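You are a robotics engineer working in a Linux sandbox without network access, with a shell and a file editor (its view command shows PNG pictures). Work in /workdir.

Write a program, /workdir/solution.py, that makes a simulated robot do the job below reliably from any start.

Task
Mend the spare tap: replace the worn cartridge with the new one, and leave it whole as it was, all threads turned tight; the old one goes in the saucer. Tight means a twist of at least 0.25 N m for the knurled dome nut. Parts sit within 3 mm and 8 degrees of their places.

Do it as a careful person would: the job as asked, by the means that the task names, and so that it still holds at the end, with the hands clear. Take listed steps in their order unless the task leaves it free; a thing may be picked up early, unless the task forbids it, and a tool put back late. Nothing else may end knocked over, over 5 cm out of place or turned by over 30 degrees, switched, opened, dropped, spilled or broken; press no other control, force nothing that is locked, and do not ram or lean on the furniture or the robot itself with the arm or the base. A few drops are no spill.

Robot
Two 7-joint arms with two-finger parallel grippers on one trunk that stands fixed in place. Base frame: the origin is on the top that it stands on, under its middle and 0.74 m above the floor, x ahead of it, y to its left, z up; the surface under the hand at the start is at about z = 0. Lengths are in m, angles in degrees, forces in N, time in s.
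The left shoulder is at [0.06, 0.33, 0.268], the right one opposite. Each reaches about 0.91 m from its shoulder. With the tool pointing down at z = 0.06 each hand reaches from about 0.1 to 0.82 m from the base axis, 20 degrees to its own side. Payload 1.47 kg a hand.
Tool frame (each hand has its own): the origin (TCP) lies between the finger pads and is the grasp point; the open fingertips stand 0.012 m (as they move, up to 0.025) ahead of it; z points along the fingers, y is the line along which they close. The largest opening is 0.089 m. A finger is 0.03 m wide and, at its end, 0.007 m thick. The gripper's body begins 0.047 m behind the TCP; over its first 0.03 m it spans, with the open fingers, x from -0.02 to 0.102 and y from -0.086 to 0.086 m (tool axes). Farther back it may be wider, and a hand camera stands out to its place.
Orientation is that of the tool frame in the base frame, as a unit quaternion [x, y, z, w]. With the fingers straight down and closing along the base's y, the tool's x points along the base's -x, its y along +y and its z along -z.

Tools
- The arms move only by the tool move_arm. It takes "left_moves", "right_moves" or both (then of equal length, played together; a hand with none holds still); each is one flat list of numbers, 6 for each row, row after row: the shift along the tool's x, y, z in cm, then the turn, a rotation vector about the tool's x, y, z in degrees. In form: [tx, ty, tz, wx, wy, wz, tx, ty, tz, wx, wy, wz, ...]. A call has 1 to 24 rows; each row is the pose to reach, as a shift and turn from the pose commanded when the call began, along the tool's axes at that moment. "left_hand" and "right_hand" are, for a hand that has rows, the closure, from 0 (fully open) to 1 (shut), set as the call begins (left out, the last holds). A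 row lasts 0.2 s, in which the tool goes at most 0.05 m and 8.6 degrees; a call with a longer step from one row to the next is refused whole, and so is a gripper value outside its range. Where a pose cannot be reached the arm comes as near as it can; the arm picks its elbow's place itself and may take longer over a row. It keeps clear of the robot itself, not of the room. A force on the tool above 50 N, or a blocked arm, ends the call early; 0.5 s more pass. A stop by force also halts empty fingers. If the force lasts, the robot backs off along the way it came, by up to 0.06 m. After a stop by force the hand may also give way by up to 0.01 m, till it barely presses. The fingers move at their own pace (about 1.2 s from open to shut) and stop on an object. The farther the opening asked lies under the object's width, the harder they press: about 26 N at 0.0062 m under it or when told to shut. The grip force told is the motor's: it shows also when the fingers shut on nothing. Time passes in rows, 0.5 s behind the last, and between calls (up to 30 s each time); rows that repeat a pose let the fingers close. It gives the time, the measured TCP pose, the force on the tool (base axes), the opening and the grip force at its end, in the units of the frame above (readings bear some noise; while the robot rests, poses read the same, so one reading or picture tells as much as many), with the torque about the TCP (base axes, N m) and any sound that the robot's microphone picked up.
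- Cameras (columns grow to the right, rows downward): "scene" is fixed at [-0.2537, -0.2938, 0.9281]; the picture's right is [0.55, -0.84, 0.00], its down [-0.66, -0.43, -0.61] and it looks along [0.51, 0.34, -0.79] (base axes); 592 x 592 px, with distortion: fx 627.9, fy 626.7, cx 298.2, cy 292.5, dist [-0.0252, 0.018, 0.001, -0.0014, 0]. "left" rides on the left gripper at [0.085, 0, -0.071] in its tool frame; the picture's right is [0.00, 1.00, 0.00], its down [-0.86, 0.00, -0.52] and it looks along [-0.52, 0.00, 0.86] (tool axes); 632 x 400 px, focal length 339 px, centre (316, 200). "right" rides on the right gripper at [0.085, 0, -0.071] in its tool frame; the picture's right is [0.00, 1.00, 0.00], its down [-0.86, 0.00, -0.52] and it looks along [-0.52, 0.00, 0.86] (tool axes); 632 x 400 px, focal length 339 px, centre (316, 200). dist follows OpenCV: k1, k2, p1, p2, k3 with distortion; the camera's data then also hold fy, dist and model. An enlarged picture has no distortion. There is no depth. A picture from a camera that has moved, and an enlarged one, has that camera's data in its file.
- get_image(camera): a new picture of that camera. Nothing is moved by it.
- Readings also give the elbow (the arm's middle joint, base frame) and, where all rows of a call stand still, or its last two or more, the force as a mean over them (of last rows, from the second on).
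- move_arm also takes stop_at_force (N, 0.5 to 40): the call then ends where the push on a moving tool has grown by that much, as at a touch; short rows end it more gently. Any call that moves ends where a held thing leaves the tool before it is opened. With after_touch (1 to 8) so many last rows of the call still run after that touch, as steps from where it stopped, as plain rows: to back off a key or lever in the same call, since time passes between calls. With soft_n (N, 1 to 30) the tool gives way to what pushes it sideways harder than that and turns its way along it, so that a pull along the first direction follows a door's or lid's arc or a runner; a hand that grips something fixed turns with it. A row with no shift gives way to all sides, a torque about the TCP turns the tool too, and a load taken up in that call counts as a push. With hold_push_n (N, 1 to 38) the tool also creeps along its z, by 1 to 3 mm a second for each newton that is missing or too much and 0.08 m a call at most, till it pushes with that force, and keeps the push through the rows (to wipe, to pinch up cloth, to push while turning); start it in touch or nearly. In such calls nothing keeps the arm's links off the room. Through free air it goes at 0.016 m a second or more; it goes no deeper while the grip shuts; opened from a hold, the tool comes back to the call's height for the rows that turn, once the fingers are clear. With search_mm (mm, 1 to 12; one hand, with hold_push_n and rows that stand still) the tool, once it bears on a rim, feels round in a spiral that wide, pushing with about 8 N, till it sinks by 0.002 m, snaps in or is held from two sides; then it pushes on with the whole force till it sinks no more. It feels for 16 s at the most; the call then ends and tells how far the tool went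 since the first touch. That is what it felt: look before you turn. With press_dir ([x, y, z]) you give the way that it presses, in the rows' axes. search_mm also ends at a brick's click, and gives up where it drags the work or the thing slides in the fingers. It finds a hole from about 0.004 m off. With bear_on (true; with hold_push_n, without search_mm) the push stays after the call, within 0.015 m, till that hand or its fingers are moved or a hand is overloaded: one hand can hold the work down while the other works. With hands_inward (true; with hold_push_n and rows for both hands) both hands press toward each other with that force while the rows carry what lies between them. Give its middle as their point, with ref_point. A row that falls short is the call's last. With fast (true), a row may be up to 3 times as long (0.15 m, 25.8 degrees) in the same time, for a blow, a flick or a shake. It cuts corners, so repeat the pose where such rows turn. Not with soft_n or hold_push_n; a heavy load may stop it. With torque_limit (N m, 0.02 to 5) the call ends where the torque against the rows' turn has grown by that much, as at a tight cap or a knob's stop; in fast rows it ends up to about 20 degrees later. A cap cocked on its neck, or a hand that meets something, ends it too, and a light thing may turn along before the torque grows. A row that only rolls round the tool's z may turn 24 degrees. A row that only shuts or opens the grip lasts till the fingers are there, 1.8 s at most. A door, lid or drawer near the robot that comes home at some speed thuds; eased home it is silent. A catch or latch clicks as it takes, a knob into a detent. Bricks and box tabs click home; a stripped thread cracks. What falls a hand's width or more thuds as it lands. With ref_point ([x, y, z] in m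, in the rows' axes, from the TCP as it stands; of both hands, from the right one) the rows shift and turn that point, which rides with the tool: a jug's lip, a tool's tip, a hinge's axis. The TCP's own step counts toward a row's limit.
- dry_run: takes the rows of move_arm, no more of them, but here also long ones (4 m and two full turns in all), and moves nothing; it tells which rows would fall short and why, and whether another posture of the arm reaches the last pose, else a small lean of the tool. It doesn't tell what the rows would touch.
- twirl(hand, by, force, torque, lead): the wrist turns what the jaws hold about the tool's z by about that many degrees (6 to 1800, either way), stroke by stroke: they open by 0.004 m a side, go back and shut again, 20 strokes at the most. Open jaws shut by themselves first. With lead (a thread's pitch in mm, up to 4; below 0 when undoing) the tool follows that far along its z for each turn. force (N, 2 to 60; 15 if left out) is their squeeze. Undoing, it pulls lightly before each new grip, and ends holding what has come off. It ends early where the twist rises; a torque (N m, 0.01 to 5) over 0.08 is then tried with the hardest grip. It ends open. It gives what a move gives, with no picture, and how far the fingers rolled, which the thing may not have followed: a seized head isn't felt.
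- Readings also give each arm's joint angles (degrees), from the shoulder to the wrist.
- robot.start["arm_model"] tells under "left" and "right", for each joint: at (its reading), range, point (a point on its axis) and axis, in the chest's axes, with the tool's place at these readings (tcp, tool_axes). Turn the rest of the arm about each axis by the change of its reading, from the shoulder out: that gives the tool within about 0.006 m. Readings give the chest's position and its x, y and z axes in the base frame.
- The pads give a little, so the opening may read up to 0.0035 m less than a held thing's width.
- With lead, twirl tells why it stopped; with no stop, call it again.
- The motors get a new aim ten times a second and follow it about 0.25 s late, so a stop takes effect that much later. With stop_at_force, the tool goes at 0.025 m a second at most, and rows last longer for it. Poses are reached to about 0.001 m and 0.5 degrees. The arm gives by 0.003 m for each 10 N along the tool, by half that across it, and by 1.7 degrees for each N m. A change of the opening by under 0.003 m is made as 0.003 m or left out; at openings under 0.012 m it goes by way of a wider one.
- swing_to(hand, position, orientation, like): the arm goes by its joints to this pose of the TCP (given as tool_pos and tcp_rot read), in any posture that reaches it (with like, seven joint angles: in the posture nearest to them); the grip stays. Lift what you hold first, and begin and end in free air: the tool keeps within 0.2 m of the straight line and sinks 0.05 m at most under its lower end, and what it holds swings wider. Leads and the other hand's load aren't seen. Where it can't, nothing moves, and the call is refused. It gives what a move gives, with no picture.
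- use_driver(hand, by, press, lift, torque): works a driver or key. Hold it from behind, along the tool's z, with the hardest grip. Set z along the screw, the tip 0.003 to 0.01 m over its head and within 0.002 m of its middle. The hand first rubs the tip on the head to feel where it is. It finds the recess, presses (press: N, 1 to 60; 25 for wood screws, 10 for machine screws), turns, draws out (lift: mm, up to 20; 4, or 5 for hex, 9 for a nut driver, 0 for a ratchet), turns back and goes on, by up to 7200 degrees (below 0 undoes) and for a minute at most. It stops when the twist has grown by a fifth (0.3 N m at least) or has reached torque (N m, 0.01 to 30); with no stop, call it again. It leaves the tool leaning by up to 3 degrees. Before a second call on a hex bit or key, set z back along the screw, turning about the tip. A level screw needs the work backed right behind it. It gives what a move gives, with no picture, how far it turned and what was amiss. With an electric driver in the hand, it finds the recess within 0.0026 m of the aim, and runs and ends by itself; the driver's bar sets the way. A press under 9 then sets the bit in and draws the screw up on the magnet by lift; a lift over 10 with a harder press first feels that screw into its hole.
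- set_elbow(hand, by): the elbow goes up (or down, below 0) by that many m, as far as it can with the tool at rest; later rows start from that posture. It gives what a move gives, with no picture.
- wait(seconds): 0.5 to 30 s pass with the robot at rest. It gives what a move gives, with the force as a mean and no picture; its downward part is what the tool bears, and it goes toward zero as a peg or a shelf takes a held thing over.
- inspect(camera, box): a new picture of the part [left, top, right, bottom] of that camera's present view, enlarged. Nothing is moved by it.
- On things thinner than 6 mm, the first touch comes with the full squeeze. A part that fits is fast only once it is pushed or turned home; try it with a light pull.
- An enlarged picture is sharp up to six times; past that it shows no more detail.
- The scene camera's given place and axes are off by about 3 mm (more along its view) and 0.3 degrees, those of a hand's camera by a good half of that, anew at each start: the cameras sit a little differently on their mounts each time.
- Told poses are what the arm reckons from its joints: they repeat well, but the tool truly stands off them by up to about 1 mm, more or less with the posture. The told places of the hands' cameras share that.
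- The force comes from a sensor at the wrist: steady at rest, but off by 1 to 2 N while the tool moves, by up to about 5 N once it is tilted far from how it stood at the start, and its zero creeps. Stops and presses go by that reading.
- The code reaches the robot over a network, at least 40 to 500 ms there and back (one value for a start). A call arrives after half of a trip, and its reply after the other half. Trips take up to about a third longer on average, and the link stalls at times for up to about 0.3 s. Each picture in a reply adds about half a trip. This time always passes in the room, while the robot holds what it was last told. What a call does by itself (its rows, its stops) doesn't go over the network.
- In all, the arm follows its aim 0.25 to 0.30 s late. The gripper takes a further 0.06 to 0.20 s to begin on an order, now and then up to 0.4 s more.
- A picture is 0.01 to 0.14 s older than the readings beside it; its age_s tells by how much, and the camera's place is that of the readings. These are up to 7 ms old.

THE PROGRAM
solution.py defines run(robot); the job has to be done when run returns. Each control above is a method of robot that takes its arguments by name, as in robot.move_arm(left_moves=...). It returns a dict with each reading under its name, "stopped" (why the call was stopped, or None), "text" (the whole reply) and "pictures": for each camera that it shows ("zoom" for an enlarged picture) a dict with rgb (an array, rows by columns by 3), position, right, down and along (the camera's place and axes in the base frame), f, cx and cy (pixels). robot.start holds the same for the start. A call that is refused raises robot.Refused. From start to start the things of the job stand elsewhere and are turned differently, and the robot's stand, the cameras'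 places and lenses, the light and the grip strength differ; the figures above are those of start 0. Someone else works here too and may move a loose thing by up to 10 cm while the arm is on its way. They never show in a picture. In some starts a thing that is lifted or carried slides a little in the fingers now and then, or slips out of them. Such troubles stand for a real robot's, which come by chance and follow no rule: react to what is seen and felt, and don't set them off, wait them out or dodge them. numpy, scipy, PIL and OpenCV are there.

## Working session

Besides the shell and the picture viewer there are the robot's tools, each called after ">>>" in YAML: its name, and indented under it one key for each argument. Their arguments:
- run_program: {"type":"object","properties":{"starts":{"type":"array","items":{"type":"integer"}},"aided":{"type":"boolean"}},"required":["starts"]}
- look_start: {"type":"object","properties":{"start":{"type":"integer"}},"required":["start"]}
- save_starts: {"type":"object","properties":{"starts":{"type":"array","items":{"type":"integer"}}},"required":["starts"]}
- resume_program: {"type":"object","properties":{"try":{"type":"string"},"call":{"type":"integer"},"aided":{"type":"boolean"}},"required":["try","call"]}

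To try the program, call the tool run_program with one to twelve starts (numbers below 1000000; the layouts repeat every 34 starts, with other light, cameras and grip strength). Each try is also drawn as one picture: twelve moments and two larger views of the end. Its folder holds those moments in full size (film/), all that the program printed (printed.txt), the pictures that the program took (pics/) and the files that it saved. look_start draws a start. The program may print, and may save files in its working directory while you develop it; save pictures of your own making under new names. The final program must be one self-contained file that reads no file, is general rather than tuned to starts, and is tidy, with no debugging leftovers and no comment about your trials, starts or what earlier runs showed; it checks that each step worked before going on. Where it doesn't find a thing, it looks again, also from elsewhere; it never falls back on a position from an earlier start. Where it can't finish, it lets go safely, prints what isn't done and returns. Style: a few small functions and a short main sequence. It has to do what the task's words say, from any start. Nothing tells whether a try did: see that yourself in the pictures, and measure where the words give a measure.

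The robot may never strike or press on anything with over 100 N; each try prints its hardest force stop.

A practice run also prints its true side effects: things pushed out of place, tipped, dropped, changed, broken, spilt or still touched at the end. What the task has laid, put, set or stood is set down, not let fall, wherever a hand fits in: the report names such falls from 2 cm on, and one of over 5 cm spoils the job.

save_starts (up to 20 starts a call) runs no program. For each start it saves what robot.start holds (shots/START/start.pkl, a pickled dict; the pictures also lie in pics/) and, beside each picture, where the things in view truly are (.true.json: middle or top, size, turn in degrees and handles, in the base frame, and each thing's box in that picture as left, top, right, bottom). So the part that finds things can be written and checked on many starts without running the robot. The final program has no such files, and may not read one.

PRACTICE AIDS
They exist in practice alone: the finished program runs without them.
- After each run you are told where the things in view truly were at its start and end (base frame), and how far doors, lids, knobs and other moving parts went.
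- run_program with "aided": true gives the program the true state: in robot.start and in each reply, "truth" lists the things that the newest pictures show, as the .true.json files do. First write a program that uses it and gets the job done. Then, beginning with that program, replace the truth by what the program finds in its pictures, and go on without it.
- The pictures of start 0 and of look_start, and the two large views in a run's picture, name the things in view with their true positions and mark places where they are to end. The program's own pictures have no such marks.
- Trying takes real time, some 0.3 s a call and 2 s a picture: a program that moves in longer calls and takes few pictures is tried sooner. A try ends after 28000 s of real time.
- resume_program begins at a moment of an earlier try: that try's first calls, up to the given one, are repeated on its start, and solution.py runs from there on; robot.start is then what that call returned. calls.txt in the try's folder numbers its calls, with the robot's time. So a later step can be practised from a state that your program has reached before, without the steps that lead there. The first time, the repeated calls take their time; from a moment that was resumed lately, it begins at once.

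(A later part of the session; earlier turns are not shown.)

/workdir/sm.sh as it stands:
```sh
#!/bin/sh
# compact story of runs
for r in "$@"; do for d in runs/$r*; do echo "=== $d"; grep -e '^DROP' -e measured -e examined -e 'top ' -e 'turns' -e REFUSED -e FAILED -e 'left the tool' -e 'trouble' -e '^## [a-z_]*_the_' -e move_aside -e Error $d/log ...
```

>>> run_program:
  starts: [172,238,239,241,242,243]
  aided: true

```text
start 172: the program ran to its end; ended at 1339 s after 901 calls; force stops 0; side effects: none; picture: runs/021_start172/film.png
truly, at the start (base frame, m): new cartridge middle [0.075, -0.079, 0.033], turned 18.0 degrees; knurled dome nut middle [0.17, 0.18, 0.128], turned -90.0 degrees; tap handle middle [0.17, 0.215, 0.165], turned -90.0 degrees; scrap tray top [0.19, -0.11, 0.004], turned -90.0 degrees; leaflet middle [0.421, 0.204, 0.133], turned -85.0 degrees
truly, at the end (base frame, m): new cartridge middle [0.075, -0.079, 0.033], turned 18.0 degrees; knurled dome nut middle [0.381, -0.139, 0.015], turned -24.0 degrees; tap handle middle [0.253, -0.014, 0.012], turned -1.0 degrees; worn cartridge middle [0.029, 0.141, 0.033], turned -64.0 degrees; saucer middle [0.19, -0.11, 0.012], turned -90.0 degrees; leaflet middle [0.424, 0.204, 0.133], turned -85.0 degrees
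take_off_the_handle: the handle is not where it should be
put_the_worn_cartridge_in_the_saucer: the worn cartridge is not where it should be
put_the_worn_cartridge_in_the_saucer: the worn cartridge is not where it should be
put_the_worn_cartridge_in_the_saucer: the right arm cannot get there
put_the_worn_cartridge_in_the_saucer: the right arm cannot get there
put_the_worn_cartridge_in_the_saucer: the right arm cannot get there
put_the_worn_cartridge_in_the_saucer: the right arm cannot get there
put_the_worn_cartridge_in_the_saucer: the right arm cannot get there
put_the_worn_cartridge_in_the_saucer: the right arm cannot get there
put_the_worn_cartridge_in_the_saucer: the right arm cannot get there
put_the_worn_cartridge_in_the_saucer: the right arm cannot get there
put_the_worn_cartridge_in_the_saucer: the right arm cannot get there
put_the_worn_cartridge_in_the_saucer: the worn cartridge is not where it should be
Not done: put the worn cartridge in the saucer, fit the new cartridge, screw the nut on tight, press the handle on
calls 901 sim 1338.9 cpu 277

start 238: the program ran to its end; ended at 1299 s after 848 calls; force stops 0; side effects: none; picture: runs/021_start238/film.png
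truly, at the start (base frame, m): new cartridge middle [0.238, -0.064, 0.033], turned 96.0 degrees; knurled dome nut middle [0.17, 0.08, 0.128], turned -90.0 degrees; tap handle middle [0.17, 0.115, 0.165], turned -90.0 degrees; leaflet middle [0.439, 0.171, 0.133], turned -95.0 degrees
truly, at the end (base frame, m): new cartridge middle [0.238, -0.064, 0.033], turned 96.0 degrees; knurled dome nut middle [0.294, 0.213, 0.015], turned 34.0 degrees; tap handle middle [0.19, -0.212, 0.029], turned -87.0 degrees; worn cartridge middle [0.131, -0.092, 0.033], turned 8.0 degrees; scrap tray top [0.184, -0.228, 0.004], turned -94.0 degrees; saucer middle [0.184, -0.228, 0.012], turned -94.0 degrees; leaflet middle [0.439, 0.171, 0.133], turned -95.0 degrees
take_off_the_handle: the handle is not where it should be
take_off_the_nut: the nut is not where it should be
take_off_the_nut: the nut is not where it should be
put_the_worn_cartridge_in_the_saucer: the worn cartridge could not be set in the saucer
put_the_worn_cartridge_in_the_saucer: the left arm cannot get there
put_the_worn_cartridge_in_the_saucer: the left arm cannot get there
put_the_worn_cartridge_in_the_saucer: the left arm cannot get there
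put_the_worn_cartridge_in_the_saucer: the left arm cannot get there
put_the_worn_cartridge_in_the_saucer: the left arm cannot get there
put_the_worn_cartridge_in_the_saucer: the left arm cannot get there
put_the_worn_cartridge_in_the_saucer: the left arm cannot get there
put_the_worn_cartridge_in_the_saucer: the left arm cannot get there
put_the_worn_cartridge_in_the_saucer: the left arm cannot get there
put_the_worn_cartridge_in_the_saucer: the left arm cannot get there
put_the_worn_cartridge_in_the_saucer: the left arm cannot get there
Not done: put the worn cartridge in the saucer, fit the new cartridge, screw the nut on tight, press the handle on
calls 848 sim 1299.2 cpu 278

start 239: the program ran to its end; ended at 1690 s after 1108 calls; force stops 0; side effects: none; picture: runs/021_start239/film.png
truly, at the start (base frame, m): new cartridge middle [0.048, 0.129, 0.033], turned 2.0 degrees; knurled dome nut middle [0.17, 0.08, 0.128], turned -90.0 degrees; tap handle middle [0.17, 0.115, 0.165], turned -90.0 degrees; leaflet middle [0.437, 0.176, 0.133], turned -81.0 degrees
truly, at the end (base frame, m): new cartridge middle [0.048, 0.129, 0.033], turned 2.0 degrees; tap handle middle [0.301, -0.035, 0.021], turned -90.0 degrees; worn cartridge middle [0.332, 0.491, 0.033], turned -159.0 degrees; scrap tray top [0.166, -0.138, 0.004], turned 97.0 degrees; leaflet middle [0.437, 0.176, 0.133], turned -81.0 degrees
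take_off_the_nut: the nut is not where it should be
take_off_the_nut: the nut is not where it should be
take_off_the_nut: the nut is not where it should be
put_the_worn_cartridge_in_the_saucer: the worn cartridge is not where it should be
put_the_worn_cartridge_in_the_saucer: the left arm cannot get there
put_the_worn_cartridge_in_the_saucer: the left arm cannot get there
put_the_worn_cartridge_in_the_saucer: the left arm cannot get there
put_the_worn_cartridge_in_the_saucer: the left arm cannot get there
put_the_worn_cartridge_in_the_saucer: the left arm cannot get there
put_the_worn_cartridge_in_the_saucer: the worn cartridge is not where it should be
put_the_worn_cartridge_in_the_saucer: the left arm cannot get there
put_the_worn_cartridge_in_the_saucer: the left arm cannot get there
put_the_worn_cartridge_in_the_saucer: the left arm cannot get there
put_the_worn_cartridge_in_the_saucer: the left arm cannot get there
put_the_worn_cartridge_in_the_saucer: the left arm cannot get there
Not done: put the worn cartridge in the saucer, fit the new cartridge, screw the nut on tight, press the handle on
calls 1108 sim 1689.4 cpu 277

start 241: the program ran to its end; ended at 243 s after 137 calls; force stops 0; side effects: tap cartridge worn was dropped, not set down; picture: runs/021_start241/film.png
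truly, at the start (base frame, m): new cartridge middle [0.036, -0.101, 0.033], turned -124.0 degrees; knurled dome nut middle [0.17, 0.13, 0.128], turned -90.0 degrees; tap handle middle [0.17, 0.165, 0.165], turned -90.0 degrees; scrap tray top [0.19, -0.021, 0.004], turned -46.0 degrees; leaflet middle [0.455, 0.174, 0.133], turned -90.0 degrees
truly, at the end (base frame, m): new cartridge middle [0.036, -0.101, 0.033], turned -124.0 degrees; knurled dome nut middle [0.149, -0.2, 0.015], turned -23.0 degrees; tap handle middle [0.286, 0.51, 0.021], turned 0.0 degrees; worn cartridge middle [0.187, -0.022, 0.022], turned 177.0 degrees; scrap tray top [0.19, -0.021, 0.004], turned -46.0 degrees; saucer middle [0.19, -0.021, 0.012], turned -46.0 degrees; leaflet middle [0.455, 0.174, 0.133], turned -90.0 degrees
put_the_worn_cartridge_in_the_saucer: the worn cartridge is not where it should be
put_the_worn_cartridge_in_the_saucer: the left arm cannot get there
put_the_worn_cartridge_in_the_saucer: the left arm cannot get there
put_the_worn_cartridge_in_the_saucer: the left arm cannot get there
put_the_worn_cartridge_in_the_saucer: the left arm cannot get there
put_the_worn_cartridge_in_the_saucer: the left arm cannot get there
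put_the_worn_cartridge_in_the_saucer: the left arm cannot get there
put_the_worn_cartridge_in_the_saucer: the left arm cannot get there
put_the_worn_cartridge_in_the_saucer: the left arm cannot get there
put_the_worn_cartridge_in_the_saucer: the left arm cannot get there
put_the_worn_cartridge_in_the_saucer: the left arm cannot get there
put_the_worn_cartridge_in_the_saucer: the left arm cannot get there
Not done: put the worn cartridge in the saucer, fit the new cartridge, screw the nut on tight, press the handle on
calls 137 sim 243.2 cpu 60

start 242: the program ran to its end; ended at 1224 s after 959 calls; force stops 0; side effects: none; picture: runs/021_start242/film.png
truly, at the start (base frame, m): new cartridge middle [0.091, -0.04, 0.033], turned 103.0 degrees; knurled dome nut middle [0.17, 0.08, 0.128], turned -90.0 degrees; tap handle middle [0.17, 0.115, 0.165], turned -90.0 degrees; leaflet middle [0.466, 0.194, 0.133], turned -90.0 degrees
truly, at the end (base frame, m): new cartridge middle [0.088, -0.038, 0.033], turned 101.0 degrees; knurled dome nut middle [0.031, -0.068, 0.026], turned -84.0 degrees; tap handle middle [0.357, -0.106, 0.012], turned 85.0 degrees; worn cartridge middle [0.171, 0.08, 0.139], turned -101.0 degrees; scrap tray top [0.19, -0.21, 0.004], turned -90.0 degrees; leaflet middle [0.466, 0.194, 0.133], turned -90.0 degrees; saucer middle [0.19, -0.21, 0.012], turned -90.0 degrees
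take_off_the_handle: the handle is not where it should be
take_off_the_nut: the nut is not where it should be
put_the_worn_cartridge_in_the_saucer: the worn cartridge is not where it should be
put_the_worn_cartridge_in_the_saucer: the worn cartridge is not where it should be
put_the_worn_cartridge_in_the_saucer: the worn cartridge is not where it should be
put_the_worn_cartridge_in_the_saucer: the worn cartridge is not where it should be
put_the_worn_cartridge_in_the_saucer: the worn cartridge is not where it should be
put_the_worn_cartridge_in_the_saucer: the worn cartridge is not where it should be
put_the_worn_cartridge_in_the_saucer: the worn cartridge is not where it should be
put_the_worn_cartridge_in_the_saucer: the worn cartridge is not where it should be
put_the_worn_cartridge_in_the_saucer: the worn cartridge is not where it should be
put_the_worn_cartridge_in_the_saucer: the worn cartridge is not where it should be
put_the_worn_cartridge_in_the_saucer: the worn cartridge is not where it should be
put_the_worn_cartridge_in_the_saucer: the worn cartridge is not where it should be
Not done: put the worn cartridge in the saucer, fit the new cartridge, screw the nut on tight, press the handle on
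calls 959 sim 1223.7 cpu 282

start 243: the program ran to its end; ended at 715 s after 495 calls; force stops 0; side effects: none; picture: runs/021_start243/film.png
truly, at the start (base frame, m): new cartridge middle [0.014, -0.1, 0.033], turned 91.0 degrees; knurled dome nut middle [0.17, 0.08, 0.128], turned -90.0 degrees; tap handle middle [0.17, 0.115, 0.165], turned -90.0 degrees; leaflet middle [0.456, -0.005, 0.133], turned -100.0 degrees; saucer middle [0.19, -0.21, 0.012], turned -90.0 degrees; tape measure middle [0.52, -0.39, 0.033], turned -70.0 degrees
truly, at the end (base frame, m): knurled dome nut middle [0.17, 0.08, 0.128], turned 114.0 degrees; tap handle middle [0.17, 0.115, 0.165], turned -90.0 degrees; worn cartridge middle [0.188, -0.209, 0.037], turned -45.0 degrees; scrap tray top [0.19, -0.21, 0.004], turned -90.0 degrees; leaflet middle [0.456, -0.005, 0.133], turned -100.0 degrees; saucer middle [0.19, -0.21, 0.012], turned -90.0 degrees
take_off_the_handle: the handle is not where it should be
take_off_the_nut: the nut is not where it should be
fit_the_new_cartridge: the new cartridge is not where it should be
press_the_handle_on: the handle is not where it should be
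press_the_handle_on: the handle is not where it should be
The tap is mended.
calls 495 sim 715.1 cpu 73
```

```bash
cd /workdir && for s in 172 238 239 241 242 243; do ./sm.sh 021_start$s | grep -v '^## put_the' | uniq | head -34; done
```

```text
=== runs/021_start172
## find_the_things:
## take_off_the_handle:
DROP handle [0.2124 0.1562 0.1917]
## trouble the handle lost
 examined handle [0.25 0.13 0.15] 0.00 None true ([0.253, -0.014, 0.012], 171) 2 s
 examined handle [ 0.29 -0.02 0. ] 0.70 [ 0.289 -0.014 0.027] tilt 171 yaw 177 err [-1.2 -0.3 -1.4] true tilt 171 yaw 179 3 s
## take_off_the_handle:
## take_off_the_nut:
134 214.5 move_arm r {'stop_at_force': 20} p [0.1695 0.1796 0.2021] yaw 179.7 SLIP stopped in row 9 (right hand): the held thing left the tool; the co
## trouble the worn c. lost
 examined worn c. [0.17 0.18 0.13] 0.56 [0.17 0.18 0.097] tilt 0 yaw 180 err [ 1. -0.2 -0.3] true tilt 0 yaw 179 2 s
152 swing_to REFUSED it found no way there; nothing moved
 examined worn c. [0.4 0.01 0. ] 0.00 None true ([0.169, 0.18, 0.13], 0) 2 s
 examined worn c. [0.32 0.39 0. ] 0.00 None true ([0.169, 0.18, 0.13], 0) 2 s
 examined worn c. [0.38 0.38 0. ] 0.00 None true ([0.169, 0.18, 0.13], 0) 2 s
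DROP worn c. [0.1698 0.1796 0.2191]
## trouble the worn c. lost
 examined worn c. [0.19 0.12 0.14] 0.51 [0.172 0.168 0.125] tilt 0 yaw 5 err [ 0.9 -0.9 -0.3] true tilt 0 yaw 176 2 s
 examined worn c. [0.17 0.18 0.2 ] 0.48 [0.172 0.168 0.125] tilt 0 yaw 12 err [ 1.1 -1.2 -0. ] true tilt 0 yaw 176 2 s
 examined worn c. [0.17 0.18 0.2 ] 0.51 [0.172 0.168 0.125] tilt 0 yaw -116 err [ 0.7 -1. -0.4] true tilt 0 yaw 176 3 s
 examined worn c. [0.17 0.18 0.2 ] 0.49 [0.172 0.168 0.125] tilt 0 yaw -116 err [ 1.1 -1.1 -0.7] true tilt 0 yaw 176 2 s
## trouble the right arm cannot get there
 examined worn c. [0.03 0.14 0. ] 0.58 [0.03 0.139 0. ] tilt 0 yaw 17 err [ 0.9 -1.5 -0.5] true tilt 0 yaw 172 1 s
 measured worn c. [0.03 0.139 0. ] tilt 0 yaw 17 err [ 1. -1.6 -0.5] true tilt 0 yaw 172
## trouble the right arm cannot get there
 examined worn c. [0.03 0.14 0. ] 0.57 [0.031 0.141 0. ] tilt 0 yaw 10 err [ 1.1 0.2 -0.5] true tilt 0 yaw -160 2 s
 examined worn c. [0.03 0.14 0. ] 0.59 [0.03 0.141 0. ] tilt 0 yaw 14 err [ 0.2 0.3 -0.5] true tilt 0 yaw -160 2 s
 measured worn c. [0.03 0.141 0. ] tilt 0 yaw 14 err [ 0.4 0.2 -0.5] true tilt 0 yaw -160
## trouble the right arm cannot get there
 examined worn c. [0.03 0.14 0. ] 0.57 [0.029 0.14 0. ] tilt 0 yaw 4 err [ 0.3 0.4 -0.5] true tilt 0 yaw -158 2 s
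 examined worn c. [0.03 0.14 0. ] 0.59 [0.03 0.14 0. ] tilt 0 yaw 17 err [ 0.6 0.1 -0.5] true tilt 0 yaw -158 2 s
 measured worn c. [0.03 0.14 0. ] tilt 0 yaw 17 err [ 0.5 0.2 -0.5] true tilt 0 yaw -158
## trouble the right arm cannot get there
=== runs/021_start238
## find_the_things:
## take_off_the_handle:
DROP handle [0.1695 0.0808 0.206 ]
## trouble the handle lost
 examined handle [0.17 0.02 0.16] 0.00 None true ([0.191, -0.202, 0.028], 90) 4 s
 examined handle [ 0.18 -0.24 0. ] 0.71 [ 0.169 -0.237 0.027] tilt 96 yaw 92 err [-1.9 1.1 -0.2] true tilt 90 yaw 94 2 s
## take_off_the_handle:
## take_off_the_nut:
DROP nut [0.1696 0.081 0.2147]
## trouble the nut lost
 examined nut [0.22 0.11 0.17] 0.80 [0.17 0.081 0.114] tilt 0 yaw 90 err [-0.3 0.8 -4.2] true tilt 0 yaw 25 2 s
## take_off_the_nut:
DROP nut [0.2879 0.2057 0.1516]
## trouble the nut lost
 examined nut [0.3 0.25 0.11] 0.91 [0.292 0.212 0. ] tilt 0 yaw -2 err [-2. -0.7 -0.5] true tilt 0 yaw 34 1 s
## take_off_the_nut:
 measured saucer [ 0.189 -0.221 0. ] tilt 0 yaw -2 err [-1. -0.2 8. ] true tilt None yaw 0
 measured saucer [ 0.183 -0.226 0. ] tilt 0 yaw -2 err [-0.2 0.9 8. ] true tilt None yaw 0
 measured saucer [ 0.182 -0.228 0. ] tilt 0 yaw -2 err [-0.7 -0.7 8. ] true tilt None yaw 0
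 measured saucer [ 0.183 -0.228 0. ] tilt 0 yaw -2 err [-0.1 -0.9 8. ] true tilt None yaw 0
## trouble the worn c. could not be set in the saucer
 measured worn c. [ 0.13 -0.096 0. ] tilt 0 yaw 180 err [ 0.7 0.2 -0.5] true tilt 0 yaw 179
## trouble the left arm cannot get there
 examined worn c. [ 0.13 -0.09 0. ] 0.56 [ 0.131 -0.09 0. ] tilt 0 yaw -7 err [ 1.2 1. -0.5] true tilt 0 yaw 179 1 s
 examined worn c. [ 0.13 -0.09 0. ] 0.58 [ 0.131 -0.09 0. ] tilt 0 yaw -9 err [ 1.2 0.9 -0.5] true tilt 0 yaw 179 1 s
 examined worn c. [0.2 0.12 0.05] 0.00 None true ([0.13, -0.091, 0.033], 0) 1 s
 examined worn c. [0.37 0.02 0. ] 0.00 None true ([0.13, -0.091, 0.033], 0) 1 s
 measured worn c. [ 0.131 -0.09 0. ] tilt 0 yaw -9 err [ 1.4 0.6 -0.5] true tilt 0 yaw 179
## trouble the left arm cannot get there
 examined worn c. [ 0.13 -0.09 0. ] 0.59 [ 0.131 -0.09 0. ] tilt 0 yaw 6 err [ 0.3 1. -0.5] true tilt 0 yaw -171 1 s
 measured worn c. [ 0.131 -0.089 0. ] tilt 0 yaw 6 err [ 0.4 1.5 -0.5] true tilt 0 yaw -171
## trouble the left arm cannot get there
 examined worn c. [ 0.13 -0.09 0. ] 0.60 [ 0.13 -0.091 0. ] tilt 0 yaw -5 err [ 1.2 1.1 -0.5] true tilt 0 yaw -162 1 s
=== runs/021_start239
## find_the_things:
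## take_off_the_handle:
## take_off_the_nut:
DROP nut [0.1697 0.08 0.2138]
## trouble the nut lost
 examined nut [0.21 0.11 0.18] 0.78 [0.17 0.08 0.114] tilt 0 yaw 90 err [-0. -0.1 -4.5] true tilt 0 yaw 43 2 s
## take_off_the_nut:
105 182.2 move_arm l {'stop_at_force': 20} p [0.17 0.0804 0.1831] yaw -90.0 SLIP stopped in row 11 (left hand): the held thing left the tool; the comm
## trouble the nut lost
 examined nut [0.17 0.08 0.16] 0.81 [0.17 0.08 0.114] tilt 0 yaw 90 err [-0. -0.1 -4.5] true tilt 0 yaw 43 2 s
## take_off_the_nut:
DROP nut [0.2637 0.1832 0.1612]
## trouble the nut lost
 examined nut [0.26 0.23 0.1 ] 0.84 [0.262 0.198 0. ] tilt 0 yaw 6 err [-1.1 -1.1 -0.5] true tilt 0 yaw 47 1 s
## take_off_the_nut:
DROP worn c. [0.1701 0.0795 0.2191]
## trouble the worn c. lost
 examined worn c. [0.18 0.02 0.14] 0.56 [0.172 0.082 0.119] tilt 29 yaw 36 err [ 0.4 -0.8 -0.5] true tilt 29 yaw -166 2 s
 examined worn c. [-0.02 -0.02 0. ] 0.00 None true ([0.159, 0.073, 0.148], 29) 3 s
 examined worn c. [0.27 0.23 0. ] 0.00 None true ([0.159, 0.073, 0.148], 29) 1 s
 examined worn c. [0.17 0.08 0.2 ] 0.53 [0.172 0.082 0.119] tilt 30 yaw 37 err [ 0.4 -0.6 -0.9] true tilt 29 yaw -166 2 s
## move_aside:worn c.
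 examined worn c. [0.29 0.48 0. ] 0.53 [0.289 0.48 0. ] tilt 0 yaw 8 err [-1.1 1.1 -0.5] true tilt 0 yaw -84 1 s
 examined worn c. [0.29 0.48 0. ] 0.53 [0.289 0.48 0. ] tilt 0 yaw 10 err [-1.1 1. -0.5] true tilt 0 yaw -84 1 s
 examined worn c. [0.17 0.08 0.2 ] 0.42 [0.164 0.069 0.138] tilt 143 yaw 56 err [-115. -393.4 78.7] true tilt 0 yaw -84 2 s
 examined worn c. [0.29 0.48 0. ] 0.53 [0.289 0.48 0. ] tilt 0 yaw 12 err [-1. 1.1 -0.5] true tilt 0 yaw -84 1 s
 measured worn c. [0.289 0.48 0. ] tilt 0 yaw 8 err [-0.7 0.7 -0.5] true tilt 0 yaw -84
## trouble the left arm cannot get there
 examined worn c. [0.33 0.49 0. ] 0.50 [0.33 0.491 0. ] tilt 0 yaw 5 err [ 0.3 1. -0.5] true tilt 0 yaw -92 1 s
 examined worn c. [0.33 0.49 0. ] 0.51 [0.33 0.491 0. ] tilt 0 yaw 5 err [ 0.3 0.8 -0.5] true tilt 0 yaw -92 1 s
 examined worn c. [0.35 0.25 0. ] 0.00 None true ([0.33, 0.49, 0.033], 0) 1 s
 examined worn c. [0.17 0.08 0.2 ] 0.00 None true ([0.33, 0.49, 0.033], 0) 2 s
 measured worn c. [0.33 0.491 0. ] tilt 0 yaw 5 err [-0.4 0.9 -0.5] true tilt 0 yaw -92
=== runs/021_start241
## find_the_things:
## take_off_the_handle:
## take_off_the_nut:
DROP worn c. [0.1919 0.0466 0.1944]
## trouble the worn c. lost
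 examined worn c. [0.2 0. 0.09] 0.65 [0.188 0.01 0.019] tilt 90 yaw 88 err [-0.2 -0.9 -2.7] true tilt 90 yaw 87 1 s
## trouble the left arm cannot get there
=== runs/021_start242
## find_the_things:
## take_off_the_handle:
DROP handle [0.17 0.0796 0.2062]
## trouble the handle lost
 examined handle [0.2 0.03 0.17] 0.43 [0.168 0.085 0.126] tilt 35 yaw 98 err [-188.6 207.9 151.3] true tilt 171 yaw -95 4 s
 examined handle [ 0.36 -0.07 0. ] 0.67 [ 0.362 -0.07 0.027] tilt 172 yaw -97 err [ 1.3 -1.3 -1.8] true tilt 171 yaw -95 3 s
## take_off_the_handle:
## take_off_the_nut:
DROP nut [ 0.2126 -0.0052 0.1779]
## trouble the nut lost
 examined nut [ 0.23 -0.04 0.11] 0.00 None true ([0.031, -0.068, 0.026], 90) 1 s
 examined nut [ 0.03 -0.07 0. ] 0.83 [ 0.027 -0.084 0.024] tilt 90 yaw 75 err [-0.3 -2. -2.1] true tilt 90 yaw -84 1 s
## take_off_the_nut:
DROP worn c. [0.1698 0.0798 0.2187]
## trouble the worn c. lost
 examined worn c. [0.18 0.02 0.15] 0.00 None true ([0.171, 0.08, 0.139], 6) 2 s
 examined worn c. [0.42 0.02 0. ] 0.00 None true ([0.171, 0.08, 0.139], 6) 1 s
 examined worn c. [0.39 0.11 0. ] 0.00 None true ([0.171, 0.08, 0.139], 6) 1 s
 examined worn c. [0.17 0.08 0.2 ] 0.54 [0.172 0.083 0.107] tilt 0 yaw -126 err [0.8 3.4 0.1] true tilt 6 yaw 169 2 s
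## trouble the worn c. lost
 examined worn c. [0.17 0.08 0.11] 0.53 [0.171 0.08 0.107] tilt 0 yaw 4 err [0.1 0.4 0. ] true tilt 6 yaw 169 2 s
 examined worn c. [0.42 0.02 0. ] 0.00 None true ([0.171, 0.08, 0.139], 6) 1 s
 examined worn c. [0.41 0.34 0. ] 0.00 None true ([0.171, 0.08, 0.139], 6) 1 s
 examined worn c. [0.39 0.31 0. ] 0.00 None true ([0.171, 0.08, 0.139], 6) 1 s
## trouble the worn c. lost
 examined worn c. [0.17 0.08 0.11] 0.54 [0.171 0.083 0.106] tilt 0 yaw 7 err [-0.2 3. -0.3] true tilt 6 yaw 169 2 s
 examined worn c. [0.39 0.31 0. ] 0.00 None true ([0.171, 0.08, 0.139], 6) 1 s
 examined worn c. [ 0.41 0.02 -0. ] 0.00 None true ([0.171, 0.08, 0.139], 6) 1 s
 examined worn c. [0.41 0.34 0. ] 0.00 None true ([0.171, 0.08, 0.139], 6) 1 s
## trouble the worn c. lost
 examined worn c. [0.17 0.08 0.11] 0.54 [0.171 0.081 0.106] tilt 0 yaw -135 err [ 0.1 0.7 -0.1] true tilt 6 yaw 169 2 s
 examined worn c. [0.39 0.31 0. ] 0.00 None true ([0.171, 0.08, 0.139], 6) 1 s
 examined worn c. [0.42 0.02 0. ] 0.00 None true ([0.171, 0.08, 0.139], 6) 2 s
=== runs/021_start243
## find_the_things:
## take_off_the_handle:
DROP handle [0.2292 0.1052 0.1864]
## trouble the handle lost
 examined handle [0.27 0.14 0.14] 0.00 None true ([0.346, 0.41, 0.012], 171) 2 s
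 examined handle [0.38 0.41 0. ] 0.73 [0.384 0.409 0.028] tilt 172 yaw 176 err [ 0.8 0.1 -1. ] true tilt 171 yaw 178 3 s
## take_off_the_handle:
## take_off_the_nut:
DROP nut [0.1706 0.0803 0.2147]
## trouble the nut lost
 examined nut [0.19 0.04 0.18] 0.80 [0.17 0.08 0.115] tilt 0 yaw 90 err [ 0.3 -0.2 -3.9] true tilt 0 yaw 40 2 s
## take_off_the_nut:
 measured saucer [ 0.192 -0.21 0. ] tilt 0 yaw -24 err [1.9 0.4 8. ] true tilt None yaw 0
## fit_the_new_c.:
 examined new c. [ 0.01 -0.1 0. ] 0.69 [ 0.013 -0.1 0. ] tilt 0 yaw -0 err [ 0.7 0.1 -0.5] true tilt 0 yaw 1 1 s
 measured new c. [ 0.013 -0.1 0. ] tilt 0 yaw 2 err [ 0.9 0.3 -0.5] true tilt 0 yaw 1
DROP new c. [ 0.141 -0.0384 0.1873]
## trouble the new c. lost
 examined new c. [0.17 0.02 0.13] 0.00 None true ([0.19, -0.11, 0.019], 90) 1 s
 examined new c. [ 0.18 -0.1 0. ] 0.75 [ 0.17 -0.086 0.017] tilt 91 yaw -48 err [ 1.7 -0.5 -1. ] true tilt 90 yaw 132 1 s
## fit_the_new_c.:
## move_aside:new c.
 measured new c. [ 0.168 -0.085 0.017] tilt 91 yaw -48 err [-0.3 1.1 -1. ] true tilt 90 yaw 132
 route FAILED left [ 6. 34. -35. 116. -10. 88. 152.] [-76. -21. 5. 126. 2. 75. 24.] [[0.056, 0.06], [0.03, 0.028]] 1.4 s
 examined new c. [0.2 0.55 0. ] 0.70 [0.202 0.55 0. ] tilt 0 yaw 23 err [ 1. 0. -0.5] true tilt 0 yaw 23 3 s
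 measured new c. [0.201 0.55 0. ] tilt 0 yaw 23 err [ 0.7 -0.2 -0.5] true tilt 0 yaw 23
 top -0.00040000000000001146
## screw_the_nut_on_tight:
 measured nut [ 0.259 -0.071 0. ] tilt 0 yaw 120 err [ 0.2 -0.9 -0.5] true tilt 0 yaw 71
 turns 2.676388888888889
## press_the_handle_on:
## move_aside:handle
 measured handle [0.384 0.409 0.028] tilt 172 yaw 177 err [ 0.7 -0.3 -1. ] true tilt 171 yaw 178
```

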